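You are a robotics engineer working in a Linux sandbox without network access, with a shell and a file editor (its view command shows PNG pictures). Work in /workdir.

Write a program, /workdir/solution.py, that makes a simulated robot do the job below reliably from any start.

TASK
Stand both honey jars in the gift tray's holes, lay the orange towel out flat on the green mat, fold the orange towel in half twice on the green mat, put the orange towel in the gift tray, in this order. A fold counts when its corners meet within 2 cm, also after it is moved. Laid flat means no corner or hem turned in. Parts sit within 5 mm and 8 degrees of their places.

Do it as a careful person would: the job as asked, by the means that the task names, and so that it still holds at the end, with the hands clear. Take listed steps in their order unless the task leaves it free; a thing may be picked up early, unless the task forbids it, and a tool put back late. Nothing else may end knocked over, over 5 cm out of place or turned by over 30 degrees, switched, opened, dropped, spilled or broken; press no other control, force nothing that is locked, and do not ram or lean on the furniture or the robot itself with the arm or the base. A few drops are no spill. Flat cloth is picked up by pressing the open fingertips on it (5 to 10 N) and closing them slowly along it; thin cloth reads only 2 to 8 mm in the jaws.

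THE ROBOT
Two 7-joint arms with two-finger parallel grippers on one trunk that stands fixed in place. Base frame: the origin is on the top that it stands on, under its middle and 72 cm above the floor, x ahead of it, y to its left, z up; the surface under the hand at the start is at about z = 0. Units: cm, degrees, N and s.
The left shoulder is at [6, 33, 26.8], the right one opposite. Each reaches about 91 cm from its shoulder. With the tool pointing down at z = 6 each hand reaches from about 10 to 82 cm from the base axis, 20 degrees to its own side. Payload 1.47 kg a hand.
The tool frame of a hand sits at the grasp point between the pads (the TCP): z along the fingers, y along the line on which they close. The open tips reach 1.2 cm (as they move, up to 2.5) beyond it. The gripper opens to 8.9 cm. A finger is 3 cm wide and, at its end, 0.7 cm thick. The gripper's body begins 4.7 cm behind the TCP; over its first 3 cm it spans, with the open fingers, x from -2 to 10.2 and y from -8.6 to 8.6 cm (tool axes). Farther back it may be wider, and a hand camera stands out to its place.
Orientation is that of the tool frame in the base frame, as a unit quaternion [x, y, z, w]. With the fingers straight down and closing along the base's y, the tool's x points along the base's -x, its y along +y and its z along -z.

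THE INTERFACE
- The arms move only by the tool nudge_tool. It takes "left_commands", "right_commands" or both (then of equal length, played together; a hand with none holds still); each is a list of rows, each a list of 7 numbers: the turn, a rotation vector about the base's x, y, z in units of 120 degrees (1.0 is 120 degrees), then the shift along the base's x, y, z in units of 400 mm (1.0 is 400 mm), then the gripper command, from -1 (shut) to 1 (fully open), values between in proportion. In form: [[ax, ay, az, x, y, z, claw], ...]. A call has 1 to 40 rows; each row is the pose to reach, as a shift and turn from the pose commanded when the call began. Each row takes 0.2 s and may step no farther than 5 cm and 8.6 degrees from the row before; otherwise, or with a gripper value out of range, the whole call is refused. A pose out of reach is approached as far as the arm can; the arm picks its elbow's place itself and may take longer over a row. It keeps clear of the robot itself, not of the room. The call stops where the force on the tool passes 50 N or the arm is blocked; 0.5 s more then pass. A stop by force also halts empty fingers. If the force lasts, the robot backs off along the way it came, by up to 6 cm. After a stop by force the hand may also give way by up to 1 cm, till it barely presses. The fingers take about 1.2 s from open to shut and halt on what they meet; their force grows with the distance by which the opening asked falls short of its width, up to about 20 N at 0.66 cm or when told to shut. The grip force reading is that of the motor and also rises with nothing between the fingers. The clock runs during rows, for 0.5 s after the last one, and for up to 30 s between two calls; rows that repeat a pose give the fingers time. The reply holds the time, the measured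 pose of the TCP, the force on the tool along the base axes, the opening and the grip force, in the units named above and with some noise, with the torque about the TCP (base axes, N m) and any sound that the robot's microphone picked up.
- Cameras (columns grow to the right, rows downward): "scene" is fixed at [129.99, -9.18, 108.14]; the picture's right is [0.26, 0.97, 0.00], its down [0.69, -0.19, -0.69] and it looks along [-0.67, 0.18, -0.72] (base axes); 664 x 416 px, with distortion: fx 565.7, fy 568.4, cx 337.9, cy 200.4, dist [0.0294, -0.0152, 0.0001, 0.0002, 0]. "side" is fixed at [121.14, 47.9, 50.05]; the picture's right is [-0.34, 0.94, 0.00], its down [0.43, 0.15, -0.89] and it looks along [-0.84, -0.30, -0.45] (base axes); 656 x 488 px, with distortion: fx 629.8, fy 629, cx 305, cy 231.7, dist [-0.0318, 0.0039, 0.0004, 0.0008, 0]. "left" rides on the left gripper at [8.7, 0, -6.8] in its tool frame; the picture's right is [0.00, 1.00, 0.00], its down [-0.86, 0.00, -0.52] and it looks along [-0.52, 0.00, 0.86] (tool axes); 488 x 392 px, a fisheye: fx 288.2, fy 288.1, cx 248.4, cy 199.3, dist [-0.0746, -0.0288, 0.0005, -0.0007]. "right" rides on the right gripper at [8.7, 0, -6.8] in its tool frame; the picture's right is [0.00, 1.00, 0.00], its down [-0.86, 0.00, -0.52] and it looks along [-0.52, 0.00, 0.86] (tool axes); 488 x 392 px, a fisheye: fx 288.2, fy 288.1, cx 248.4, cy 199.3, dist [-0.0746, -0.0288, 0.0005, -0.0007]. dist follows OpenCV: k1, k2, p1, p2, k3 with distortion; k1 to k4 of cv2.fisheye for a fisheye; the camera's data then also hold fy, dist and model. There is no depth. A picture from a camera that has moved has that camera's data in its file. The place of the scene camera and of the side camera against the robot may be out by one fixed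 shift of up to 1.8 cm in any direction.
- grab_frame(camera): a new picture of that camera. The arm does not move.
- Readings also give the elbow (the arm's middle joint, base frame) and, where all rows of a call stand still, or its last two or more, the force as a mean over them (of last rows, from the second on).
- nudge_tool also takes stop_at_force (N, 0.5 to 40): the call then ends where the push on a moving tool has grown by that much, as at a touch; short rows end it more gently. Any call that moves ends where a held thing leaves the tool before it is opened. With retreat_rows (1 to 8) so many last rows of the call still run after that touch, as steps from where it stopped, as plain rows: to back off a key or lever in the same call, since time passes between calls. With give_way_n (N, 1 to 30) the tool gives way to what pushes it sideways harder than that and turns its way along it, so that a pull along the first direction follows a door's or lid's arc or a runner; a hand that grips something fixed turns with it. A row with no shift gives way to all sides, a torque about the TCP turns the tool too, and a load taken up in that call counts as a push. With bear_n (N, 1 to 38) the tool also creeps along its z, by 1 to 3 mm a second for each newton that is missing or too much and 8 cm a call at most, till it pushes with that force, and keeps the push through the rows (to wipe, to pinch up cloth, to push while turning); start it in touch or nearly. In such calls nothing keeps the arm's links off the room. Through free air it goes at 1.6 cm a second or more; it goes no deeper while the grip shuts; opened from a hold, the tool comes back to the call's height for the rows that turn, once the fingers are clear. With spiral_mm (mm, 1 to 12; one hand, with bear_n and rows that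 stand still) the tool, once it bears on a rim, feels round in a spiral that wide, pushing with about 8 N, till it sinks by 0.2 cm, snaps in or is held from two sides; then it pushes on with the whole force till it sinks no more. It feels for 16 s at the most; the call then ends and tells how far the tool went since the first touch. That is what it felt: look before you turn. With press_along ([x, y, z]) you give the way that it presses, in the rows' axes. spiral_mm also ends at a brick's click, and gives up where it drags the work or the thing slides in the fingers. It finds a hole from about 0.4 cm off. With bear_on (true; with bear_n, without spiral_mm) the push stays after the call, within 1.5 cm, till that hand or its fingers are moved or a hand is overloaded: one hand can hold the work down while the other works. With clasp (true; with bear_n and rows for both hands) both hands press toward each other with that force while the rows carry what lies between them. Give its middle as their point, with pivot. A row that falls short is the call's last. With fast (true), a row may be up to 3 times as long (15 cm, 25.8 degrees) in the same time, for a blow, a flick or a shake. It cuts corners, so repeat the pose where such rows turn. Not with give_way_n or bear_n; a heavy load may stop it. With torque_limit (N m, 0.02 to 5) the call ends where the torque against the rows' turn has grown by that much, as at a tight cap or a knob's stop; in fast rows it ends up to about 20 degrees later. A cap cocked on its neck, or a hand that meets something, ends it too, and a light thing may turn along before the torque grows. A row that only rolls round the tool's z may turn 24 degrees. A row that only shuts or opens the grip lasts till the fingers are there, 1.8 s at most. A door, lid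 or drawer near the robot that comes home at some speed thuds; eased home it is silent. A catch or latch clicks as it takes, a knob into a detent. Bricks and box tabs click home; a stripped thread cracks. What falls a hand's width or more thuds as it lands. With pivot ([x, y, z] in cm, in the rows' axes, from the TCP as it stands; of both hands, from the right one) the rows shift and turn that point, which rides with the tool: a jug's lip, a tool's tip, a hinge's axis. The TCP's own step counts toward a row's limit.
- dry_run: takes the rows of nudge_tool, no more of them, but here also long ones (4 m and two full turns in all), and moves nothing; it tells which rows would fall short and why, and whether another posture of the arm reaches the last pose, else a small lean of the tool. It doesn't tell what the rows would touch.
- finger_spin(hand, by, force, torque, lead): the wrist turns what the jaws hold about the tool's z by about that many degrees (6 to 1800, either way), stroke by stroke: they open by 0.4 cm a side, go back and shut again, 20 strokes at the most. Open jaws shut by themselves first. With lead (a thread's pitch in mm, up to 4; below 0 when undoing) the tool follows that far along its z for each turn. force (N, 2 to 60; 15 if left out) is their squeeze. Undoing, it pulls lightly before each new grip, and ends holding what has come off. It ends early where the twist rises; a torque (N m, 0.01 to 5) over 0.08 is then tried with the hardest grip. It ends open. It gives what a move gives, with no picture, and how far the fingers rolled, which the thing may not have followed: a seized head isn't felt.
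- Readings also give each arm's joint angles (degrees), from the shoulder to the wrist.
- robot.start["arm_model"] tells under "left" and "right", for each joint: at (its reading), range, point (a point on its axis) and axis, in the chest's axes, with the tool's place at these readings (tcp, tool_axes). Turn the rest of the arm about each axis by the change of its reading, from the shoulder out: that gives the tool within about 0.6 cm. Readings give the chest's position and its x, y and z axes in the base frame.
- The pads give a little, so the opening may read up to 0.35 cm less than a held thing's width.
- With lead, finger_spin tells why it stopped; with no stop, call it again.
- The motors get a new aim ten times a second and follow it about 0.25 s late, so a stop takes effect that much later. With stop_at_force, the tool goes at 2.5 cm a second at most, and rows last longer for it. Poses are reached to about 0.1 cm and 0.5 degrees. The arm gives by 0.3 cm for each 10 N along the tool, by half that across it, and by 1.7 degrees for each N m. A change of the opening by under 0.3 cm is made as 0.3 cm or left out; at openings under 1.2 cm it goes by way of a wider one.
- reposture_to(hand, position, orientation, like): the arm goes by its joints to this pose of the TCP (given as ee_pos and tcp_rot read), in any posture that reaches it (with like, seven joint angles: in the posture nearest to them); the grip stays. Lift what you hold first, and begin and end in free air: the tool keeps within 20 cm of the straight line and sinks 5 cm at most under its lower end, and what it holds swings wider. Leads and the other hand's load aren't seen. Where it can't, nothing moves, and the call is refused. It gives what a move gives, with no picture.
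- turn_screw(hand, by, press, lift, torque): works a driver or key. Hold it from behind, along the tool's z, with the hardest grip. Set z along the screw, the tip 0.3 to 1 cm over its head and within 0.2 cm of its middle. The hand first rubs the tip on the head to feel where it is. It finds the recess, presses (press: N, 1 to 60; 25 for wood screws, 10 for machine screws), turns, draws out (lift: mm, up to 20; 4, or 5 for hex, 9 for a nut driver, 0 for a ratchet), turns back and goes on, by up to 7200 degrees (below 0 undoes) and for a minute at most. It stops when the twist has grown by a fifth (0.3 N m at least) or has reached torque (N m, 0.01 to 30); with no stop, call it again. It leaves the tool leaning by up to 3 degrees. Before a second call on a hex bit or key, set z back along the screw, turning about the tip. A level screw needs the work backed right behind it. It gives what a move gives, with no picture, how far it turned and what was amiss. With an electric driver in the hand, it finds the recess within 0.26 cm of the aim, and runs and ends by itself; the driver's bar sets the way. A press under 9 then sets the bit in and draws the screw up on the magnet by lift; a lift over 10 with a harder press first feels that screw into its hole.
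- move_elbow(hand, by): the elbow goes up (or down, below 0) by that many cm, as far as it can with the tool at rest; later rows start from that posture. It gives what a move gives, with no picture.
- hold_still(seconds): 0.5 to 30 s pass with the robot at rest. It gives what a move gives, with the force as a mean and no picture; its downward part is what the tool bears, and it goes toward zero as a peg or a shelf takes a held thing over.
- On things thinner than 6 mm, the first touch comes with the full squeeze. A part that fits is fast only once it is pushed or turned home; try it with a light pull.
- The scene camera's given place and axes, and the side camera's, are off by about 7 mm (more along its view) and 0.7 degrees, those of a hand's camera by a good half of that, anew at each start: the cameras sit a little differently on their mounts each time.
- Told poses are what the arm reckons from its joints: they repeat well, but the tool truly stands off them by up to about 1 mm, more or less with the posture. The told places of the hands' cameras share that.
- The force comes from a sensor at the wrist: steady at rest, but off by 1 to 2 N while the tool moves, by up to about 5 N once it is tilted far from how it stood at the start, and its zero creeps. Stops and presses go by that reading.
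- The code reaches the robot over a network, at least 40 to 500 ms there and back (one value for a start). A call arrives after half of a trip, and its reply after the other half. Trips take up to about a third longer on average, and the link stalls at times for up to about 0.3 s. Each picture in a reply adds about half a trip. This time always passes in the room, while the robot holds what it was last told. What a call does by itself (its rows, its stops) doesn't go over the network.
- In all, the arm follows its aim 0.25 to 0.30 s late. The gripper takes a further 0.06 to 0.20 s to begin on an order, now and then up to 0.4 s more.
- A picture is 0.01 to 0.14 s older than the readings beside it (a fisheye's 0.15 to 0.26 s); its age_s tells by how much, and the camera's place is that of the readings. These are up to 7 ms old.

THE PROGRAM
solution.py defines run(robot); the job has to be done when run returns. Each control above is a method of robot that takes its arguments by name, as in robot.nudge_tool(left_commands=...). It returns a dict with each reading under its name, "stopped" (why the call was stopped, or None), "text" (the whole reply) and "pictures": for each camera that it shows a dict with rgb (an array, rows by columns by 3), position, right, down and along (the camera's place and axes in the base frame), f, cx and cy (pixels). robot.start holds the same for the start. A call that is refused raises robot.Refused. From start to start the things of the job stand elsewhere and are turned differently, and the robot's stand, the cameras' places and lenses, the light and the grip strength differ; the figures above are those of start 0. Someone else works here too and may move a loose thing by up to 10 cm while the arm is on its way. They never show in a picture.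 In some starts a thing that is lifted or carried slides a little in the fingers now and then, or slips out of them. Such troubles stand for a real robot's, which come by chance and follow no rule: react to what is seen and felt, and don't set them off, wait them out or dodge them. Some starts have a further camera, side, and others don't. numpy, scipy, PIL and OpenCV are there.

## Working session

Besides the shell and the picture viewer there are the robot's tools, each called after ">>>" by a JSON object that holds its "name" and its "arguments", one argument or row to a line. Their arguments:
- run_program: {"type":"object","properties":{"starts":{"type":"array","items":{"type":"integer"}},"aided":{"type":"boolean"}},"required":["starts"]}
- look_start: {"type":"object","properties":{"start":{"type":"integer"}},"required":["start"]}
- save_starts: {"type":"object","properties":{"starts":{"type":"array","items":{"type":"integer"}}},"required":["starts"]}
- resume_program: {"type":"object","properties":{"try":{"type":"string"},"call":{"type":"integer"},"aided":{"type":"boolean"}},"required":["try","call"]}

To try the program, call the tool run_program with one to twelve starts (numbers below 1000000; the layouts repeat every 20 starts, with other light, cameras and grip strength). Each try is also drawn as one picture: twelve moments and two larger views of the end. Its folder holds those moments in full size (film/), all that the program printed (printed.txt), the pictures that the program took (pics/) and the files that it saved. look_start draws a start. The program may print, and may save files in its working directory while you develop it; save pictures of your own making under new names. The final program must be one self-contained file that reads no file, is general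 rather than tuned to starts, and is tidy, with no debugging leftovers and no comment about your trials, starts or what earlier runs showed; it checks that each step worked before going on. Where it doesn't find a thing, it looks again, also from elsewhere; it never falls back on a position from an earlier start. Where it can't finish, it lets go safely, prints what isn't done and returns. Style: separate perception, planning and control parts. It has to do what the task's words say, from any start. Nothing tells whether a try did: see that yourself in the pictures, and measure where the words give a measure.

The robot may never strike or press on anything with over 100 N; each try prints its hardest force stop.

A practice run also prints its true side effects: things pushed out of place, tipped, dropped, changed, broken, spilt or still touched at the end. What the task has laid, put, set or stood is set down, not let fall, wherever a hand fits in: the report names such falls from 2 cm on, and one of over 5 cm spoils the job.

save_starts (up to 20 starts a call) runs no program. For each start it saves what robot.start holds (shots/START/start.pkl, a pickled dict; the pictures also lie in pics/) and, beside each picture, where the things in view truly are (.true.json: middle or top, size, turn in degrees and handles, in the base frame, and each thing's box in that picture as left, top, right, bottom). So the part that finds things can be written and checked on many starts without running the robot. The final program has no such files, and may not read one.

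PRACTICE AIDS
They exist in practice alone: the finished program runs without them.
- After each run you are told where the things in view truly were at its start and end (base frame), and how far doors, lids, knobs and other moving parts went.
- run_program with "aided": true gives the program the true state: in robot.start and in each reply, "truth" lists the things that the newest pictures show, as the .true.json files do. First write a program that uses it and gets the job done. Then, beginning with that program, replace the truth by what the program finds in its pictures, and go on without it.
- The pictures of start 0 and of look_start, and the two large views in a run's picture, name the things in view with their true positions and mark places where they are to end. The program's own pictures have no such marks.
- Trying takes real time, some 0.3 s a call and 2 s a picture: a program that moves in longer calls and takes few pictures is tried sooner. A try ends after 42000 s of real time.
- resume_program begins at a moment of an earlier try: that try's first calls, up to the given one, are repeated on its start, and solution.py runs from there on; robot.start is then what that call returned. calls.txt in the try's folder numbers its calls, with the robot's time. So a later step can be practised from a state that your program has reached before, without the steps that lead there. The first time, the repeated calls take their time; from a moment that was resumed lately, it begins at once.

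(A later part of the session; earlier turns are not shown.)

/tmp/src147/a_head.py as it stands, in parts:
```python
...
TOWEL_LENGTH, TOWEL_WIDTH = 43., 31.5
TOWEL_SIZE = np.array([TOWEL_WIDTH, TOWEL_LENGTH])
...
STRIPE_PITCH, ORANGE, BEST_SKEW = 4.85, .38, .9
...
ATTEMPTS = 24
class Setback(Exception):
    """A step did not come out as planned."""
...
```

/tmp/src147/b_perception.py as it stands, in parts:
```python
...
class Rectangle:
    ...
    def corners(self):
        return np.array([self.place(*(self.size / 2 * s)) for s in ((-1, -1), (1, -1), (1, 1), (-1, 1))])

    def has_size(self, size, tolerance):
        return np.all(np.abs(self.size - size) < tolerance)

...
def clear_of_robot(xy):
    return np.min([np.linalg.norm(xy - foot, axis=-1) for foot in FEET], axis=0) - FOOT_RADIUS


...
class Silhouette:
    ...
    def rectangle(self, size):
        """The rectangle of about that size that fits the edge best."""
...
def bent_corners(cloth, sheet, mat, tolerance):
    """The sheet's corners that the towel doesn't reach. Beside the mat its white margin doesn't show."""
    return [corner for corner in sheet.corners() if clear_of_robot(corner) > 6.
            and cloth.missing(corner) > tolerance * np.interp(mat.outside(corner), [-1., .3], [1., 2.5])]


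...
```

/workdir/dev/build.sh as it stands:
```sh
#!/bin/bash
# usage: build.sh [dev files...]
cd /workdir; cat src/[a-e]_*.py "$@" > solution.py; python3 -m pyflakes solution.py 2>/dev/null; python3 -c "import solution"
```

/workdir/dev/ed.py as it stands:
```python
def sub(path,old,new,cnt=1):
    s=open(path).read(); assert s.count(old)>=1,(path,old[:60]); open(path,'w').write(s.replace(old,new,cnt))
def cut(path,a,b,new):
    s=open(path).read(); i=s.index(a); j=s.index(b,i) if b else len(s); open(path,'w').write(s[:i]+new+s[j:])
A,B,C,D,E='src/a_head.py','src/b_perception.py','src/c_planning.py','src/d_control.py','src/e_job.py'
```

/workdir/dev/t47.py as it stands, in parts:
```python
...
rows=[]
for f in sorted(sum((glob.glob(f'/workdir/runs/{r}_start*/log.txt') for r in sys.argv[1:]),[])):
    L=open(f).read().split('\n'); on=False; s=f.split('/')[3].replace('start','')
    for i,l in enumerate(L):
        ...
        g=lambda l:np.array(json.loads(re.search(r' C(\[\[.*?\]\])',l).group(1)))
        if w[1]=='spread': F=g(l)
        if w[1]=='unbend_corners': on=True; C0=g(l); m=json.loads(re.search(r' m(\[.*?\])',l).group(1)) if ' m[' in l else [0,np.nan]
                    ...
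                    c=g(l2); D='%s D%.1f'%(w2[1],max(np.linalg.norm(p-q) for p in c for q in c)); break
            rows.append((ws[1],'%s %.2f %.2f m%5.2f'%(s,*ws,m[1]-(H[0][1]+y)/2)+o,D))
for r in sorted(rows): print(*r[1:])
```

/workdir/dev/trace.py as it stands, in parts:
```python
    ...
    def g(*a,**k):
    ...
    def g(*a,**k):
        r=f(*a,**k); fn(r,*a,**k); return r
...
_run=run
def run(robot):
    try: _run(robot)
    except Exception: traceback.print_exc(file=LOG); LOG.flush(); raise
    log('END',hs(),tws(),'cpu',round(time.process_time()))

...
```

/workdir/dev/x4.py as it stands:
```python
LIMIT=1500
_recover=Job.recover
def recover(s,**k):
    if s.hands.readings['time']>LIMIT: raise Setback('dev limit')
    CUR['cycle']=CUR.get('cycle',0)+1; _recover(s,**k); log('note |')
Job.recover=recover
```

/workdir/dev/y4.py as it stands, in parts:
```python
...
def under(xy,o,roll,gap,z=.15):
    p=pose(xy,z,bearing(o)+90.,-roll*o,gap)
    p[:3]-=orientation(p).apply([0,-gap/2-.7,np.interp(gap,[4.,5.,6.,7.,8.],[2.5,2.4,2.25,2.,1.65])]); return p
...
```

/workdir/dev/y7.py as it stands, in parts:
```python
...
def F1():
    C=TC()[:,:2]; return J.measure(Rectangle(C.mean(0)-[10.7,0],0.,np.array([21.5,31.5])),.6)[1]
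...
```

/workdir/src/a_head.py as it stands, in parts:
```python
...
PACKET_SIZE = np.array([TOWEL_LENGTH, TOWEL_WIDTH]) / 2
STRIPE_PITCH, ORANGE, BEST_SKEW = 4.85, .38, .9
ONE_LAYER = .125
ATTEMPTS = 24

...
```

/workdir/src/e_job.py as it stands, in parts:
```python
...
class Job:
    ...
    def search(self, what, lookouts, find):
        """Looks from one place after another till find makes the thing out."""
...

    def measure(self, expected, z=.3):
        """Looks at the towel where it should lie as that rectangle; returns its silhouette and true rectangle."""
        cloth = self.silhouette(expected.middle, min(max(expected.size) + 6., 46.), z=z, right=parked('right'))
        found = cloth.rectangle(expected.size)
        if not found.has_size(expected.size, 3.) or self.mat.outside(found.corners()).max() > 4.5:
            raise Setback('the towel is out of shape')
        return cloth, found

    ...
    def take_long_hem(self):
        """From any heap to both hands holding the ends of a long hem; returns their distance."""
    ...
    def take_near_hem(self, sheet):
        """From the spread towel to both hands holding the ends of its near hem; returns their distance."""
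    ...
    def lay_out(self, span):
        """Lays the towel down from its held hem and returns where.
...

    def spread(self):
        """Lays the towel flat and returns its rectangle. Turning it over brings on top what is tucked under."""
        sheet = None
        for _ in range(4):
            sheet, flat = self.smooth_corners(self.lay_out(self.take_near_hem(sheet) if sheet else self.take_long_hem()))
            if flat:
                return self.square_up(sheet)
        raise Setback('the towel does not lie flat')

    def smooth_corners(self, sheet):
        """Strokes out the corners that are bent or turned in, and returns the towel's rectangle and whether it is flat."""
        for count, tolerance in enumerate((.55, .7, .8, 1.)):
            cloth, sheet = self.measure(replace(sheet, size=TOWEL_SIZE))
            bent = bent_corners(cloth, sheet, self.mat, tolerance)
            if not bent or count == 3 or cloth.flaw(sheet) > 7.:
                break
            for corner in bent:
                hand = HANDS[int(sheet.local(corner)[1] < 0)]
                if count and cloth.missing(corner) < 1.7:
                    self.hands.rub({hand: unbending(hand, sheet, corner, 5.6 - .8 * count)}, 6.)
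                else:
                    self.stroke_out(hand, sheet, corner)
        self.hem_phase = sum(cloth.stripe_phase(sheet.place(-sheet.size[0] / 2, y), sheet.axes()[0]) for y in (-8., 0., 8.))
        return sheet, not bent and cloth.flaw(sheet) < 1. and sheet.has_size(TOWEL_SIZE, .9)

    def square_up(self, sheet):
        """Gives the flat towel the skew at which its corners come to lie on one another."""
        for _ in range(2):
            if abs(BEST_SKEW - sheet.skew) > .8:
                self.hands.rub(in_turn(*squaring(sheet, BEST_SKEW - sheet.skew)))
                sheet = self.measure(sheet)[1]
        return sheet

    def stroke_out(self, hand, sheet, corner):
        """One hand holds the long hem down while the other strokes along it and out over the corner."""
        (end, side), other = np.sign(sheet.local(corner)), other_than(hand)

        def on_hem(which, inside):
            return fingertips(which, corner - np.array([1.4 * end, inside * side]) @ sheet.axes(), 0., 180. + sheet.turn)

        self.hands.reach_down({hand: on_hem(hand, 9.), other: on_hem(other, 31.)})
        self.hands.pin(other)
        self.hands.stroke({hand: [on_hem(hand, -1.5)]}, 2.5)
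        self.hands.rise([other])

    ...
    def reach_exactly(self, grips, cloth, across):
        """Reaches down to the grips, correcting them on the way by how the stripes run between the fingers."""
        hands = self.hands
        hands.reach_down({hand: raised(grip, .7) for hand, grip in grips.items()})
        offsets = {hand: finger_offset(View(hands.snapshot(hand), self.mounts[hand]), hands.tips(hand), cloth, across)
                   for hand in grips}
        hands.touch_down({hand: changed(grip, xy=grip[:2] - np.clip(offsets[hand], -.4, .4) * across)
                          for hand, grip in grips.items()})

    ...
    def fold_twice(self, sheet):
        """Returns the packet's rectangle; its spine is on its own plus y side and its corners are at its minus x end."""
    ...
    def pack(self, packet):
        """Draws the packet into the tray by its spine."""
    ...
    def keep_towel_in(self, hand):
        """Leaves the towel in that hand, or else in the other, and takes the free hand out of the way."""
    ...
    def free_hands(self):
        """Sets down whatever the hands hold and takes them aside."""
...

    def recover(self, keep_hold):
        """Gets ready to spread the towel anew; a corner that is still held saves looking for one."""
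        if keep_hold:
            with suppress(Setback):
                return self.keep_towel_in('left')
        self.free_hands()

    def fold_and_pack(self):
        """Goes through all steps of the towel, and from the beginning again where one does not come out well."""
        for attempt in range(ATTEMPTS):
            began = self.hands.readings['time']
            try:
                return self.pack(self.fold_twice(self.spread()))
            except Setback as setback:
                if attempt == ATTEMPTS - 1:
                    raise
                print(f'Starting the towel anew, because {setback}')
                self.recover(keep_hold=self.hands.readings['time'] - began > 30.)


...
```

```bash
cd /workdir; python3 - <<'E'
s=open('dev/t47.py').read()
s=s.replace("on=False; s=f","on=False; cyc=0; s=f").replace("        if w[1]=='spread': F=g(l)","        if w[1]=='spread': F=g(l); sk=re.search(r'(-?[\\d.]+)\\) l',l).group(1)\n        if w[1]=='note': cyc+=1")
s=s.replace("rows.append((ws[1],'%s %.2f %.2f m%5.2f'%(s,*ws,m[1]-(H[0][1]+y)/2)+o,D))","face=int(np.sign(np.cross(F[1]-F[0],F[2]-F[1])[2])); nl=int(np.argmax(F[:,1]-F[:,0])); rows.append(((face,nl,ws[1]),'%s c%d f%2d nl%d sk%4s %.2f %.2f'%(s,cyc,face,nl,sk,*ws)+re.sub(r' [wx] ?[\\d.]+','',o),D))")
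open('dev/t47.py','w').write(s)
E
python3 dev/t47.py 117 139 141 144 146
```

```text
139_213 c2 f-1 nl0 sk 1.4 0.59 0.25 | c 0.05 in 2.9 1.4 | c 0.20 in 3.3 1.7 !! D26.5
117_179 c4 f-1 nl0 sk 1.3 0.32 0.27 | c-0.15 in 2.1 2.2 | c 0.10 in 2.3 2.5 fold D1.3
117_173 c2 f-1 nl0 sk 1.5 0.47 0.29 | c 0.00 in 2.0 2.0 | c 0.05 in 2.2 3.3 !! D3.1
146_289 c1 f-1 nl0 sk 1.2 0.41 0.32 | c-0.15 in 1.6 1.7 | c 0.20 in 1.7 2.0 !! D28.0
141_204 c2 f-1 nl0 sk 0.3 0.40 0.44 | c-0.05 in 2.0 2.0 | c-0.10 in 2.0 3.1 fold D2.7
141_204 c3 f-1 nl0 sk 0.7 0.36 0.44 | c-0.15 in 2.1 2.1 | c-0.25 in 2.1 2.8 fold D2.6
141_208 c1 f-1 nl0 sk 0.7 0.52 0.48 | c-0.35 in 2.1 1.7 | c 0.10 in 2.6 2.3 fold D1.5
146_283 c0 f-1 nl0 sk 0.7 0.36 0.48 | c-0.10 in 1.9 2.0 | c-0.05 in 1.9 3.1 fold D2.6
144_256 c0 f-1 nl0 sk 1.4 0.44 0.51 | c-0.20 in 2.8 1.4 | c 0.30 in 2.8 1.7 fold D1.5
139_219 c0 f-1 nl0 sk 1.5 0.45 0.53 | c-0.30 in 2.5 1.4 | c 0.05 in 2.7 1.6 fold D1.1
141_236 c3 f-1 nl0 sk 0.2 0.40 0.60 | c-0.00 in 1.6 1.7 | c 0.10 in 1.8 1.8 fold D1.2
141_210 c1 f-1 nl2 sk 1.3 0.43 0.24 | c-0.20 in 1.5 1.6 | c-0.10 in 1.9 1.7 fold D2.9
146_291 c1 f-1 nl2 sk 1.6 0.38 0.28 | c-0.20 in 2.0 1.8 | c 0.35 in 2.0 1.8 !! D26.9
117_173 c3 f-1 nl2 sk 1.0 0.36 0.29 | c 0.15 in 2.1 1.9 | c 0.35 in 2.1 2.4 fold D2.5
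144_257 c3 f-1 nl2 sk 0.5 0.48 0.29 | c-0.30 in 2.6 2.6 | c 0.30 in 2.4 3.5 !! D25.6
146_307 c2 f-1 nl2 sk 1.0 0.30 0.33 | c-0.30 in 1.2 2.8 | c 0.15 in 1.6 3.2 !! D6.2
141_204 c1 f-1 nl2 sk 1.0 0.36 0.36 | c-0.10 in 0.7 3.5 | c 0.20 in 1.7 3.6 !! D25.1
141_210 c2 f-1 nl2 sk 1.4 0.41 0.36 | c-0.25 in 2.0 1.6 | c 0.05 in 2.1 1.6 !! D22.8
141_215 c2 f-1 nl2 sk 1.2 0.41 0.44 | c-0.05 in 2.1 2.0 | c 0.05 in 2.1 3.2 fold D3.0
117_172 c1 f-1 nl2 sk 1.7 0.35 0.45 | c-0.20 in 1.9 1.9 | c-0.15 in 2.0 3.0 fold D3.0
139_213 c4 f-1 nl2 sk 1.2 0.39 0.45 | c 0.00 in 2.4 1.9 | c 0.40 in 3.0 2.0 fold D4.0
139_205 c1 f-1 nl2 sk 0.4 0.36 0.47 | c 0.00 in 1.9 1.9 | c 0.05 in 1.9 2.0 fold D1.3
117_167 c1 f-1 nl2 sk 0.6 0.40 0.48 | c 0.05 in 1.7 1.8 | c 0.40 in 1.8 2.1 !! D1.8
117_175 c5 f-1 nl2 sk 0.8 0.36 0.48 | c 0.00 in 1.8 1.5 | c 0.25 in 2.0 1.7 fold D1.3
139_207 c1 f-1 nl2 sk 0.2 0.36 0.48 | c 0.10 in 1.7 1.6 | c 0.10 in 1.9 1.7 fold D1.9
117_162 c3 f-1 nl2 sk 1.0 0.40 0.49 | c 0.20 in 1.7 2.0 | c 0.30 in 1.7 2.0 fold D1.1
141_212 c3 f-1 nl2 sk 1.2 0.49 0.59 | c-0.00 in 1.7 1.7 | c 0.10 in 1.7 1.8 !! D25.7
117_173 c4 f-1 nl2 sk 1.0 0.40 0.61 | c 0.05 in 2.3 2.3 | c 0.20 in 2.4 3.0 fold D1.8
117_176 c0 f 1 nl1 sk 0.3 0.41 0.22 | c 0.50 in 2.0 2.0 | c 0.10 in 2.2 3.4 fold D2.3
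141_208 c0 f 1 nl1 sk 1.1 0.60 0.28 | c 0.10 in 1.7 2.4 | c-0.10 in 2.3 2.4 !! D28.5
117_162 c0 f 1 nl1 sk 0.3 0.43 0.29 | c 0.25 in 2.0 1.1 | c-0.20 in 2.1 1.5 !! D26.1
139_202 c1 f 1 nl1 sk 1.1 0.45 0.35 | c 0.20 in 2.1 2.0 | c 0.05 in 3.2 2.1 fold D1.6
117_179 c2 f 1 nl1 sk 0.5 0.41 0.41 | c 0.20 in 2.1 2.1 | c-0.15 in 2.0 3.1 fold D2.3
144_244 c0 f 1 nl1 sk 0.6 0.36 0.43 | c 0.25 in 1.9 2.2 | c-0.20 in 2.0 3.2 fold D2.6
146_296 c2 f 1 nl1 sk 0.9 0.55 0.43 | c 0.30 in 2.0 2.3 | c-0.15 in 2.0 3.4 fold D2.3
139_201 c0 f 1 nl1 sk 0.6 0.44 0.44 | c 0.20 in 1.9 2.2 | c-0.25 in 2.0 3.1 fold D2.5
141_227 c0 f 1 nl1 sk-0.2 0.23 0.44 | c 0.50 in 1.9 2.0 | c-0.00 in 2.0 3.0 !! D25.4
144_249 c0 f 1 nl1 sk 1.0 0.47 0.44 | c 0.00 in 2.2 2.1 | c-0.20 in 2.2 3.0 fold D2.4
117_169 c3 f 1 nl1 sk 0.9 0.39 0.45 | c 0.15 in 1.9 2.0 | c-0.20 in 2.1 3.1 fold D2.3
139_213 c0 f 1 nl1 sk 0.6 0.48 0.45 | c 0.15 in 1.9 2.2 | c-0.25 in 1.9 3.0 fold D2.5
117_168 c1 f 1 nl1 sk 1.1 0.36 0.47 | c 0.20 in 2.0 2.0 | c 0.05 in 2.0 3.1 fold D2.4
139_200 c0 f 1 nl1 sk 1.0 0.47 0.47 | c 0.20 in 1.8 2.1 | c-0.20 in 2.0 2.8 fold D1.2
139_211 c0 f 1 nl1 sk 0.7 0.40 0.47 | c 0.30 in 2.1 2.0 | c-0.15 in 2.1 3.0 fold D2.6
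117_167 c0 f 1 nl1 sk 0.3 0.52 0.48 | c 0.45 in 1.7 2.0 | c 0.25 in 1.7 2.0 fold D1.0
139_209 c0 f 1 nl1 sk 1.1 0.36 0.48 | c 0.10 in 2.2 2.0 | c-0.10 in 2.2 3.2 fold D2.3
144_246 c1 f 1 nl1 sk 0.6 0.36 0.48 | c 0.05 in 1.8 1.8 | c-0.25 in 1.9 3.2 fold D2.0
146_297 c0 f 1 nl1 sk 0.3 0.41 0.48 | c 0.15 in 1.9 2.0 | c-0.10 in 2.0 3.1 fold D2.1
146_316 c1 f 1 nl1 sk 0.4 0.36 0.48 | c 0.05 in 2.0 2.0 | c-0.20 in 2.1 3.0 fold D2.1
117_160 c0 f 1 nl1 sk 0.5 0.43 0.49 | c 0.10 in 1.8 2.0 | c-0.25 in 2.1 3.0 fold D2.5
139_214 c0 f 1 nl1 sk 0.8 0.43 0.49 | c 0.10 in 1.8 1.8 | c-0.35 in 1.9 1.8 fold D1.2
141_212 c0 f 1 nl1 sk 0.9 0.43 0.49 | c 0.70 in 2.1 2.2 | c 0.35 in 3.2 2.2 !! D26.7
144_241 c0 f 1 nl1 sk 0.7 0.43 0.49 | c 0.05 in 2.2 2.0 | c-0.40 in 2.2 3.0 fold D2.6
144_247 c0 f 1 nl1 sk 0.7 0.43 0.50 | c 0.05 in 1.9 1.9 | c-0.10 in 2.5 2.0 fold D1.0
144_250 c0 f 1 nl1 sk 1.5 0.40 0.52 | c 0.30 in 1.9 2.6 | c-0.20 in 2.0 3.3 fold D1.6
141_203 c0 f 1 nl1 sk 0.6 0.40 0.53 | c 0.15 in 1.8 2.1 | c-0.20 in 1.8 3.3 fold D1.6
144_248 c2 f 1 nl1 sk 1.2 0.47 0.56 | c 0.10 in 1.8 3.5 | c-0.10 in 1.9 3.5 fold D1.3
144_252 c0 f 1 nl1 sk 0.6 0.39 0.56 | c 0.25 in 1.9 2.5 | c-0.15 in 1.9 2.7 fold D1.4
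141_218 c0 f 1 nl1 sk 0.2 0.35 0.59 | c 0.25 in 1.8 2.5 | c-0.25 in 1.9 2.5 fold D1.2
117_177 c0 f 1 nl1 sk 0.7 0.40 0.64 | c 0.10 in 2.0 2.0 | c-0.10 in 2.2 2.0 fold D1.6
139_217 c0 f 1 nl1 sk 0.9 0.36 0.64 | c 0.10 in 1.8 1.7 | c-0.05 in 1.8 1.7 fold D1.1
144_248 c0 f 1 nl1 sk 0.8 0.43 0.68 | c 0.15 in 1.8 1.9 | c-0.20 in 1.8 3.1 fold D1.3
144_253 c0 f 1 nl1 sk 0.5 0.39 1.17 | c 0.05 in 2.2 1.7 | c-0.40 in 2.4 2.5 !! D26.1
117_165 c0 f 1 nl1 sk 0.6 0.41 1.20 | c 0.20 in 1.8 2.2 | c-0.40 in 2.1 2.8 fold D2.6
117_175 c0 f 1 nl1 sk 0.8 0.36 1.20 | c-0.05 in 2.0 1.9 | c-0.35 in 2.2 2.5 !! D26.1
144_242 c0 f 1 nl1 sk 1.4 0.36 1.21 | c 0.35 in 2.0 1.8 | c-0.05 in 2.1 3.0 !! D27.9
144_248 c3 f 1 nl1 sk 0.6 0.47 1.24 | c-0.05 in 2.1 2.0 | c-0.35 in 2.2 2.6 !! D25.7
117_162 c2 f 1 nl3 sk 0.9 0.36 0.29 | c-0.10 in 2.8 2.1 | c-0.10 in 2.8 2.2 !! D23.4
146_317 c1 f 1 nl3 sk 0.9 0.36 0.29 | c 0.70 in 1.7 2.0 | c-0.05 in 2.0 2.0 !! D26.3
144_253 c1 f 1 nl3 sk 0.5 0.36 0.39 | c 0.15 in 1.9 2.4 | c-0.10 in 2.7 3.2 fold D2.3
146_281 c1 f 1 nl3 sk 0.6 0.43 0.43 | c 0.30 in 1.9 2.2 | c-0.10 in 2.0 3.2 fold D2.3
141_229 c1 f 1 nl3 sk 1.1 0.40 0.44 | c-0.10 in 2.0 1.9 | c-0.35 in 2.1 2.9 fold D2.3
139_209 c4 f 1 nl3 sk 0.3 0.36 0.48 | c 0.40 in 1.9 2.4 | c-0.25 in 1.9 3.1 fold D2.4
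```

```bash
cd /workdir; grep -B4 "out of shape" runs/146_start{280,291,307}/log.txt | grep -E "rectangle|!!" | cut -c10-260; cat dev/pv.py
```

```text
start280/log.txt- 530.1   rectangle R([57.7  6.4] 0.2 [31.5 38.2] 1.1)
start280/log.txt- 558.3    rectangle R([40.8  9.3] -0.3 [31.6 38.6] 1.1)
start280/log.txt: 558.3   !! smooth_corners the towel is out of shape l[33.3,9.4,37.4] w8.88 r[31.0,-51.1,28.0] w8.88 C[[55.6,24.5,1.2],[26.3,25.0,0.4],[25.3,-9.6,0.1],[56.5,-9.2,0.1]] o0.90 top1.7 d[29.3,34.6,31.2,33.7,45.6,45.6] m[40.7,11.1]
start280/log.txt- 739.3   rectangle R([50.9  5.5] 1.1 [20.1 38.1] 0.8)
start280/log.txt- 768.5    rectangle R([40.6  9.2] -1.1 [31.6 38.4] 1.9)
start280/log.txt: 768.5   !! smooth_corners the towel is out of shape l[33.3,9.4,37.4] w8.88 r[30.9,-51.2,28.0] w8.85 C[[55.5,24.0,1.4],[25.1,23.9,0.4],[25.0,-9.5,0.1],[55.9,-9.0,0.2]] o0.88 top1.7 d[30.4,33.4,30.9,33.0,45.3,45.1] m[40.6,11.0]
start291/log.txt- 398.8   rectangle R([51.4 14.2] -8.3 [21.  37.8] -5.5)
start291/log.txt- 429.3    rectangle R([39.8 15.4] 3.6 [31.6 39.4] -2.6)
start291/log.txt: 429.3   !! smooth_corners the towel is out of shape l[31.7,14.4,37.5] w8.89 r[31.0,-51.2,28.0] w8.89 C[[55.0,33.2,0.5],[24.5,29.2,0.7],[24.1,-4.8,0.1],[52.8,-1.3,2.9]] o0.91 top2.9 d[30.8,34.0,29.0,34.7,49.0,41.7] m[39.7,16.7]
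start307/log.txt- 442.8   rectangle R([38.  -1.4] -12.1 [31.5 43. ] -4.5)
start307/log.txt- 476.6    rectangle R([27.7 17.2] -1.2 [31.  38.1] -3.6)
start307/log.txt: 476.6   !! smooth_corners the towel is out of shape l[19.8,14.5,37.4] w8.88 r[31.0,-51.2,28.0] w8.88 C[[44.8,33.7,0.4],[20.1,30.5,0.3],[11.0,-0.8,0.2],[40.4,-2.3,0.1]] o0.86 top2.7 d[24.9,32.6,29.4,36.3,48.3,38.6] m[28.1,18.9]
"""pv.py RUN cols w reach start:time[:x:y | :corner] ... : plan views (x right, y down) of the picture taken last before that time; reach 0 = raw"""
exec(open('/workdir/dev/lib.py').read())
ims=[]; reach=float(sys.argv[4])
for a in sys.argv[5:]:
    s,t,*xy=a.split(':'); run=sys.argv[1]
    if '_' in s: run,s=s.split('_')
    d=kept_at(run,s,float(t)); v=d['view']; C=d['C']
    if reach:
        c=np.array(xy,float) if len(xy)==2 else C[int(xy[0]),:2] if xy else v.origin[:2]
        p=Plan(v,c,reach,.3,reach/200); im=show(p)
        for i,q in enumerate([] if C is None else C): cv2.circle(im,px(p,q[:2]),3,(255,0,0),-1)
    else: im=v.picture['rgb'][:,:,::-1].copy()
    cv2.putText(im,f'{s}:{t}',(4,20),0,.7,(0,0,255),2); ims.append(im)
mont(ims,'/workdir/dev/m.png',int(sys.argv[2]),int(sys.argv[3]))
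```

```bash
cd /workdir; python3 dev/pv.py 146 4 380 26 280:559 280:769 291:430 307:477
```

```text
(no output)
```

View /workdir/dev/m.png

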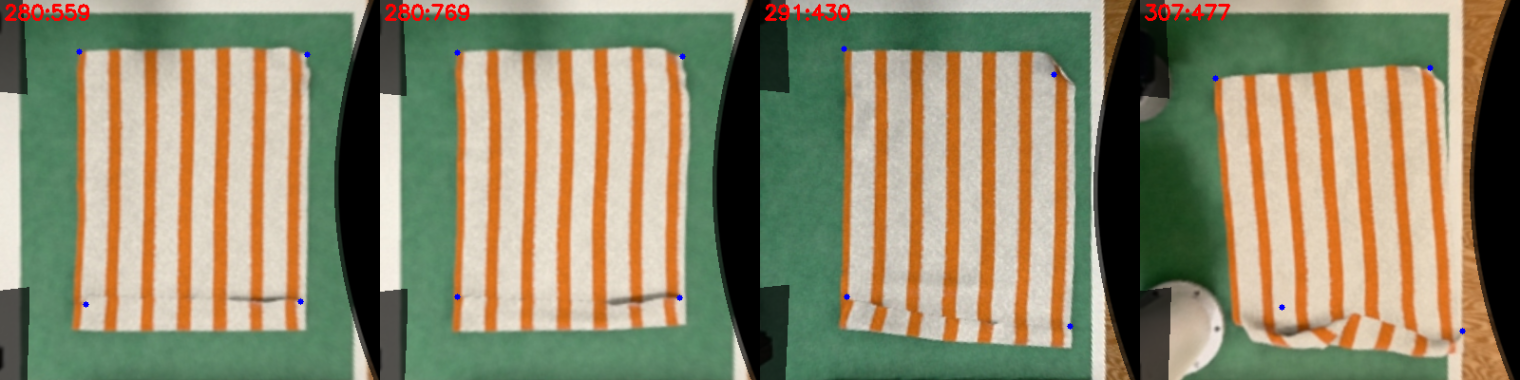

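```bash
cd /workdir; cat > /tmp/e2.py <<'E'
exec(open('dev/ed.py').read())
sub(E,"def measure(self, expected, z=.3):","def measure(self, expected, z=.3, leeway=3.):")
sub(E,"found.has_size(expected.size, 3.)","found.has_size(expected.size, leeway)")
cut(E,"    def spread(self):","            bent = bent_corners(",'''    def spread(self):
        """Lays the towel flat and returns its rectangle. Turning it over brings on top what is tucked under."""
        sheet = None
        for _ in range(4):
            place = self.lay_out(self.take_near_hem(sheet) if sheet else self.take_long_hem())
            sheet, flat = self.smooth_corners(self.turn_hems_out(place))
            if flat:
                return self.square_up(sheet)
        raise Setback('the towel does not lie flat')

    def measure_sheet(self, sheet):
        return self.measure(replace(sheet, size=TOWEL_SIZE), leeway=(3., 7.))

    def turn_hems_out(self, sheet):
        """Strokes the short hems outward as long as the towel lies too short, and returns its rectangle."""
        for hand, ends in (('left', [2, 3]), ('right', [1, 0])):
            sheet = self.measure_sheet(sheet)[1]
            turned_in = TOWEL_LENGTH - sheet.size[1]
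            if turned_in < 2.:
                break
            for corner in sheet.corners()[ends]:
                if clear_of_robot(corner) > 6.:
                    self.stroke_out(hand, sheet, corner, turned_in + 1.)
        return sheet

    def smooth_corners(self, sheet):
        """Strokes out the corners that are bent or turned in, and returns the towel's rectangle and whether it is flat."""
        for count, tolerance in enumerate((.55, .7, .8, 1.)):
            cloth, sheet = self.measure_sheet(sheet)
''')
sub(E,"def stroke_out(self, hand, sheet, corner):","def stroke_out(self, hand, sheet, corner, beyond=1.5):")
sub(E,"[on_hem(hand, -1.5)]","[on_hem(hand, -beyond)]")
sub(E,"if abs(BEST_SKEW - sheet.skew) > .8:","if abs(BEST_SKEW - sheet.skew) > .55:")
sub(A,"4.85, .38, .9","4.85, .38, .65")
sub(E,"grip[:2] - np.clip(offsets[hand], -.4, .4) * across","grip[:2] - np.clip(offsets[hand] + .07, -.4, .4) * across")
sub(A,"ATTEMPTS = 24","ATTEMPTS, PATIENCE = 30, 3000.")
cut(E,"    def recover(self, keep_hold):","\n\ndef run(robot):",'''    def recover(self, keep_hold):
        """Gets ready to spread the towel anew; a corner that is still held saves looking for one."""
        with suppress(Setback):
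            return self.keep_towel_in('left') if keep_hold else self.free_hands()
        self.free_hands()

    def fold_and_pack(self):
        """Goes through all steps of the towel, and from the beginning again where one does not come out well."""
        for attempt in range(ATTEMPTS):
            began = self.hands.readings['time']
            try:
                return self.pack(self.fold_twice(self.spread()))
            except Setback as setback:
                now = self.hands.readings['time']
                if attempt == ATTEMPTS - 1 or now > PATIENCE:
                    raise
                print(f'Starting the towel anew, because {setback}')
                self.recover(keep_hold=now - began > 30.)
''')
E
python3 /tmp/e2.py; sed -i 's/LIMIT=1500/LIMIT=1000/' dev/x4.py; dev/build.sh dev/trace.py dev/x4.py
```

```text
(no output)
```

>>> {"name": "run_program", "arguments": {
  "starts": [320,321,322,323,325,327,329,331,333,334,336,338],
  "aided": true
}}

```text
start 320: the program ran to its end; ended at 1179 s after 449 calls; force stops 0; side effects: none; picture: runs/149_start320/film.png
truly, at the start (base frame, cm): little honey jar middle [42.1, 20.3, 3.8], turned 66.0 degrees; little honey jar middle [42.7, 30.6, 3.8], turned 115.0 degrees; orange towel middle [49.5, -22.0, 2.1], its own corners [[38.7, -31.2, 0.6], [40.2, -22.8, 0.1], [61.4, -16.7, 0.7], [45.2, -26.2, 5.6]], 20% lying open; green mat top [40.0, 10.5, 0.0], turned 90.0 degrees; gift tray top [47.5, 48.0, 0.5], turned 90.0 degrees; gift tray middle [44.0, 48.0, 1.8], turned 90.0 degrees
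truly, at the end (base frame, cm): little honey jar middle [29.8, 41.0, 4.3], turned 100.0 degrees; little honey jar middle [29.8, 55.0, 4.3], turned -154.0 degrees; orange towel middle [36.6, 4.4, 1.3], its own corners [[52.7, -4.9, 0.6], [39.3, 1.7, 0.2], [34.0, 5.0, 4.6], [27.4, -1.1, 0.1]], 28% lying open; green mat top [40.0, 10.5, 0.0], turned 90.0 degrees; gift tray top [47.5, 48.0, 0.5], turned 90.0 degrees; gift tray middle [44.0, 48.0, 1.8], turned 90.0 degrees
Starting the towel anew, because the corners of the folds do not meet
Starting the towel anew, because the towel is not where it should be
Starting the towel anew, because the fingers are empty
Not done, because dev limit: lay the towel flat, fold it twice and put it in the tray

start 321: the program ran to its end; ended at 692 s after 273 calls; force stops 0; side effects: none; picture: runs/149_start321/film.png
truly, at the start (base frame, cm): little honey jar middle [32.7, 19.0, 3.8], turned 65.0 degrees; little honey jar middle [39.1, 28.3, 3.8], turned 114.0 degrees; orange towel middle [44.5, -22.0, 2.1], its own corners [[33.7, -31.2, 0.6], [35.2, -22.8, 0.1], [56.4, -16.7, 0.7], [40.2, -26.2, 5.6]], 20% lying open; green mat top [35.0, 10.5, 0.0], turned 90.0 degrees; gift tray top [42.5, 48.0, 0.5], turned 90.0 degrees; gift tray middle [39.0, 48.0, 1.8], turned 90.0 degrees
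truly, at the end (base frame, cm): little honey jar middle [24.8, 41.0, 4.3], turned 112.0 degrees; little honey jar middle [24.8, 55.0, 4.3], turned 157.0 degrees; orange towel middle [42.7, 48.9, 0.9], its own corners [[32.9, 41.2, 0.6], [32.2, 41.6, 1.2], [32.6, 40.7, 1.1], [32.6, 40.8, 0.9]], 27% lying open; green mat top [35.0, 10.5, 0.0], turned 90.0 degrees; gift tray top [42.5, 48.0, 0.5], turned 90.0 degrees; gift tray middle [39.0, 48.0, 1.8], turned 90.0 degrees

start 322: the program ran to its end; ended at 1101 s after 398 calls; force stops 0; side effects: none; picture: runs/149_start322/film.png
truly, at the start (base frame, cm): little honey jar middle [45.1, 14.2, 3.8], turned 58.0 degrees; little honey jar middle [41.0, 26.5, 3.8], turned 93.0 degrees; orange towel middle [49.5, -27.0, 2.1], its own corners [[38.7, -36.2, 0.6], [40.2, -27.8, 0.1], [61.4, -21.7, 0.7], [45.2, -31.2, 5.6]], 20% lying open; green mat top [40.0, 5.5, 0.0], turned 90.0 degrees; gift tray top [47.5, 43.0, 0.5], turned 90.0 degrees; gift tray middle [44.0, 43.0, 1.8], turned 90.0 degrees
truly, at the end (base frame, cm): little honey jar middle [29.8, 36.1, 4.3], turned 91.0 degrees; little honey jar middle [29.9, 50.0, 4.3], turned 138.0 degrees; orange towel middle [39.1, -3.3, 0.4], its own corners [[30.0, -12.5, 1.0], [30.2, -12.2, 0.7], [29.9, -12.0, 0.1], [29.0, -11.1, 0.6]], 27% lying open; green mat top [40.0, 5.5, 0.0], turned 90.0 degrees; gift tray top [47.5, 43.0, 0.5], turned 90.0 degrees; gift tray middle [44.0, 43.0, 1.8], turned 90.0 degrees
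Starting the towel anew, because the towel does not come up evenly
Starting the towel anew, because the corners of the folds do not meet
Not done, because dev limit: lay the towel flat, fold it twice and put it in the tray

start 323: the program ran to its end; ended at 722 s after 237 calls; force stops 0; side effects: none; picture: runs/149_start323/film.png
truly, at the start (base frame, cm): little honey jar middle [41.7, 14.4, 3.8], turned 93.0 degrees; little honey jar middle [40.9, 25.3, 3.8], turned 125.0 degrees; orange towel middle [49.5, -27.0, 2.1], its own corners [[38.7, -36.2, 0.6], [40.2, -27.8, 0.1], [61.4, -21.7, 0.7], [45.2, -31.2, 5.6]], 20% lying open; green mat top [40.0, 5.5, 0.0], turned 90.0 degrees; gift tray top [47.5, 43.0, 0.5], turned 90.0 degrees; gift tray middle [44.0, 43.0, 1.8], turned 90.0 degrees
truly, at the end (base frame, cm): little honey jar middle [29.9, 49.9, 4.3], turned 170.0 degrees; little honey jar middle [29.8, 36.0, 4.3], turned 144.0 degrees; orange towel middle [47.7, 43.3, 1.0], its own corners [[37.9, 35.4, 0.6], [38.1, 35.9, 1.7], [38.4, 35.0, 1.4], [37.9, 35.0, 0.8]], 26% lying open; green mat top [40.0, 5.5, 0.0], turned 90.0 degrees; gift tray top [47.5, 43.0, 0.5], turned 90.0 degrees; gift tray middle [44.0, 43.0, 1.8], turned 90.0 degrees

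start 325: the program ran to its end; ended at 1450 s after 490 calls; force stops 0; side effects: none; picture: runs/149_start325/film.png
truly, at the start (base frame, cm): little honey jar middle [44.4, 11.8, 3.8], turned 92.0 degrees; little honey jar middle [42.7, 20.5, 3.8], turned 116.0 degrees; orange towel middle [49.5, -27.0, 2.1], its own corners [[38.7, -36.2, 0.6], [40.3, -27.8, 0.1], [61.4, -21.7, 0.7], [45.3, -31.1, 5.6]], 20% lying open; green mat top [40.0, 5.5, 0.0], turned 90.0 degrees; gift tray top [47.4, 43.0, 0.5], turned 90.0 degrees; gift tray middle [44.0, 43.0, 1.8], turned 90.0 degrees
truly, at the end (base frame, cm): little honey jar middle [30.0, 49.9, 4.3], turned -151.0 degrees; little honey jar middle [30.0, 35.9, 4.3], turned 142.0 degrees; orange towel middle [39.0, -3.3, 0.4], its own corners [[30.2, -11.9, 0.1], [29.3, -11.8, 0.7], [30.2, -12.7, 1.1], [29.9, -12.4, 0.3]], 26% lying open; green mat top [40.0, 5.5, 0.0], turned 90.0 degrees; gift tray top [47.5, 43.0, 0.5], turned 90.0 degrees; gift tray middle [44.0, 43.0, 1.8], turned 90.0 degrees
Starting the towel anew, because the corners of the folds do not meet
Starting the towel anew, because the corners of the folds do not meet
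Not done, because dev limit: lay the towel flat, fold it twice and put it in the tray

start 327: the program ran to its end; ended at 639 s after 242 calls; force stops 0; side effects: none; picture: runs/149_start327/film.png
truly, at the start (base frame, cm): little honey jar middle [20.7, 20.6, 3.8], turned 114.0 degrees; little honey jar middle [23.7, 31.7, 3.8], turned 69.0 degrees; orange towel middle [29.5, -17.0, 2.1], its own corners [[18.7, -26.2, 0.6], [20.3, -17.8, 0.1], [41.4, -11.7, 0.7], [25.2, -21.2, 5.6]], 20% lying open; green mat top [20.0, 15.5, 0.0], turned 90.0 degrees; gift tray top [27.5, 53.0, 0.5], turned 90.0 degrees; gift tray middle [24.0, 53.0, 1.8], turned 90.0 degrees
truly, at the end (base frame, cm): little honey jar middle [9.8, 60.1, 4.3], turned -124.0 degrees; little honey jar middle [9.8, 46.1, 4.3], turned 133.0 degrees; orange towel middle [28.4, 53.7, 0.9], its own corners [[18.9, 45.4, 0.6], [18.6, 45.6, 1.3], [18.9, 44.9, 1.3], [19.1, 44.9, 0.9]], 26% lying open; green mat top [20.0, 15.5, 0.0], turned 90.0 degrees; gift tray top [27.5, 53.0, 0.5], turned 90.0 degrees; gift tray middle [24.0, 53.0, 1.8], turned 90.0 degrees

start 329: the program ran to its end; ended at 1248 s after 434 calls; force stops 0; side effects: none; picture: runs/149_start329/film.png
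truly, at the start (base frame, cm): little honey jar middle [31.9, 21.9, 3.8], turned 71.0 degrees; little honey jar middle [35.3, 31.7, 3.8], turned 54.0 degrees; orange towel middle [39.5, -17.0, 2.1], its own corners [[28.7, -26.2, 0.6], [30.3, -17.8, 0.1], [51.4, -11.7, 0.7], [35.3, -21.1, 5.6]], 20% lying open; green mat top [30.0, 15.5, 0.0], turned 90.0 degrees; gift tray top [37.4, 53.0, 0.5], turned 90.0 degrees; gift tray middle [34.0, 53.0, 1.8], turned 90.0 degrees
truly, at the end (base frame, cm): little honey jar middle [19.9, 60.1, 4.3], turned 157.0 degrees; little honey jar middle [19.9, 45.9, 4.3], turned 70.0 degrees; orange towel middle [32.6, 5.2, 1.5], its own corners [[32.2, 8.6, 3.0], [32.3, 11.8, 0.1], [33.3, -11.8, 1.6], [23.3, 7.4, 0.4]], 23% lying open; green mat top [30.0, 15.5, 0.0], turned 90.0 degrees; gift tray top [37.5, 53.0, 0.5], turned 90.0 degrees; gift tray middle [34.0, 53.0, 1.8], turned 90.0 degrees
Starting the towel anew, because the towel does not come up evenly
Starting the towel anew, because the towel is not where it should be
Starting the towel anew, because the towel does not come up evenly
Starting the towel anew, because the hands do not get opposite corners
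Not done, because dev limit: lay the towel flat, fold it twice and put it in the tray

start 331: the program ran to its end; ended at 839 s after 334 calls; force stops 0; side effects: none; picture: runs/149_start331/film.png
truly, at the start (base frame, cm): little honey jar middle [34.2, 24.0, 3.8], turned 64.0 degrees; little honey jar middle [38.9, 32.5, 3.8], turned 115.0 degrees; orange towel middle [44.5, -17.0, 2.1], its own corners [[33.7, -26.2, 0.6], [35.3, -17.8, 0.1], [56.4, -11.7, 0.7], [40.2, -21.2, 5.6]], 20% lying open; green mat top [35.0, 15.5, 0.0], turned 90.0 degrees; gift tray top [42.5, 53.0, 0.5], turned 90.0 degrees; gift tray middle [39.0, 53.0, 1.8], turned 90.0 degrees
truly, at the end (base frame, cm): little honey jar middle [24.8, 46.0, 4.3], turned 115.0 degrees; little honey jar middle [24.9, 60.0, 4.3], turned 154.0 degrees; orange towel middle [43.1, 53.8, 0.9], its own corners [[33.6, 45.6, 0.6], [33.2, 46.0, 1.4], [33.5, 45.1, 1.3], [33.4, 45.4, 0.8]], 26% lying open; green mat top [35.0, 15.5, 0.0], turned 90.0 degrees; gift tray top [42.5, 53.0, 0.5], turned 90.0 degrees; gift tray middle [39.0, 53.0, 1.8], turned 90.0 degrees
Starting the towel anew, because the towel is not where it should be

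start 333: the program ran to its end; ended at 1201 s after 439 calls; force stops 0; side effects: none; picture: runs/149_start333/film.png
truly, at the start (base frame, cm): little honey jar middle [33.6, 19.1, 3.8], turned 96.0 degrees; little honey jar middle [36.3, 29.7, 3.8], turned 122.0 degrees; orange towel middle [44.5, -22.0, 2.1], its own corners [[33.7, -31.2, 0.6], [35.2, -22.8, 0.1], [56.4, -16.7, 0.7], [40.2, -26.2, 5.6]], 20% lying open; green mat top [35.0, 10.5, 0.0], turned 90.0 degrees; gift tray top [42.5, 48.0, 0.5], turned 90.0 degrees; gift tray middle [39.0, 48.0, 1.8], turned 90.0 degrees
truly, at the end (base frame, cm): little honey jar middle [24.9, 55.1, 4.3], turned -179.0 degrees; little honey jar middle [24.8, 41.1, 4.3], turned 121.0 degrees; orange towel middle [41.9, 48.1, 0.9], its own corners [[32.1, 39.7, 1.6], [32.7, 39.5, 0.6], [32.7, 39.0, 0.7], [33.5, 39.0, 0.8]], 26% lying open; green mat top [35.0, 10.5, 0.0], turned 90.0 degrees; gift tray top [42.5, 48.1, 0.5], turned 90.0 degrees; gift tray middle [39.0, 48.1, 1.8], turned 90.0 degrees
Starting the towel anew, because the towel did not open out

start 334: the program ran to its end; ended at 628 s after 236 calls; force stops 0; side effects: none; picture: runs/149_start334/film.png
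truly, at the start (base frame, cm): little honey jar middle [32.8, 25.5, 3.8], turned 64.0 degrees; little honey jar middle [39.9, 36.0, 3.8], turned 54.0 degrees; orange towel middle [44.5, -17.0, 2.1], its own corners [[33.7, -26.2, 0.6], [35.3, -17.8, 0.1], [56.4, -11.7, 0.7], [40.3, -21.1, 5.6]], 20% lying open; green mat top [35.0, 15.5, 0.0], turned 90.0 degrees; gift tray top [42.4, 53.0, 0.5], turned 90.0 degrees; gift tray middle [39.0, 53.0, 1.8], turned 90.0 degrees
truly, at the end (base frame, cm): little honey jar middle [24.9, 46.1, 4.3], turned 115.0 degrees; little honey jar middle [24.9, 60.0, 4.3], turned 103.0 degrees; orange towel middle [42.4, 53.3, 1.3], its own corners [[33.3, 45.8, 0.6], [32.8, 46.1, 1.5], [32.9, 45.4, 1.6], [33.1, 45.6, 0.8]], 23% lying open; green mat top [35.0, 15.5, 0.0], turned 90.0 degrees; gift tray top [42.5, 53.0, 0.5], turned 90.0 degrees; gift tray middle [39.0, 53.0, 1.8], turned 90.0 degrees

start 336: the program ran to its end; ended at 1331 s after 513 calls; force stops 0; side effects: none; picture: runs/149_start336/film.png
truly, at the start (base frame, cm): little honey jar middle [20.8, 20.2, 3.8], turned 124.0 degrees; little honey jar middle [23.8, 37.1, 3.8], turned 96.0 degrees; orange towel middle [29.5, -17.0, 2.1], its own corners [[18.7, -26.2, 0.6], [20.3, -17.8, 0.1], [41.4, -11.7, 0.7], [25.3, -21.1, 5.6]], 20% lying open; green mat top [20.0, 15.5, 0.0], turned 90.0 degrees; gift tray top [27.4, 53.0, 0.5], turned 90.0 degrees; gift tray middle [24.0, 53.0, 1.8], turned 90.0 degrees
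truly, at the end (base frame, cm): little honey jar middle [9.8, 59.9, 4.3], turned -114.0 degrees; little honey jar middle [9.8, 46.0, 4.3], turned 156.0 degrees; orange towel middle [30.7, 5.4, 0.4], its own corners [[23.5, -6.0, 0.9], [24.9, -5.4, 0.4], [24.4, -5.0, 0.3], [22.4, -5.0, 0.6]], 28% lying open; green mat top [20.0, 15.5, 0.0], turned 90.0 degrees; gift tray top [27.5, 53.0, 0.5], turned 90.0 degrees; gift tray middle [24.0, 53.0, 1.8], turned 90.0 degrees
Starting the towel anew, because the towel does not come up evenly
Starting the towel anew, because the corners of the folds do not meet
Not done, because dev limit: lay the towel flat, fold it twice and put it in the tray

start 338: the program ran to its end; ended at 725 s after 281 calls; force stops 0; side effects: none; picture: runs/149_start338/film.png
truly, at the start (base frame, cm): little honey jar middle [32.9, 20.7, 3.8], turned 115.0 degrees; little honey jar middle [33.3, 29.1, 3.8], turned 80.0 degrees; orange towel middle [44.5, -22.0, 2.1], its own corners [[33.7, -31.2, 0.6], [35.2, -22.8, 0.1], [56.4, -16.7, 0.7], [40.2, -26.2, 5.6]], 20% lying open; green mat top [35.0, 10.5, 0.0], turned 90.0 degrees; gift tray top [42.5, 48.0, 0.5], turned 90.0 degrees; gift tray middle [39.0, 48.0, 1.8], turned 90.0 degrees
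truly, at the end (base frame, cm): little honey jar middle [25.0, 55.0, 4.3], turned -175.0 degrees; little honey jar middle [24.7, 41.0, 4.3], turned 49.0 degrees; orange towel middle [42.2, 48.3, 0.9], its own corners [[33.1, 39.5, 0.6], [32.8, 39.8, 1.7], [33.2, 38.9, 1.5], [33.0, 39.1, 0.8]], 26% lying open; green mat top [35.0, 10.5, 0.0], turned 90.0 degrees; gift tray top [42.5, 48.0, 0.5], turned 90.0 degrees; gift tray middle [39.0, 48.0, 1.8], turned 90.0 degrees
```

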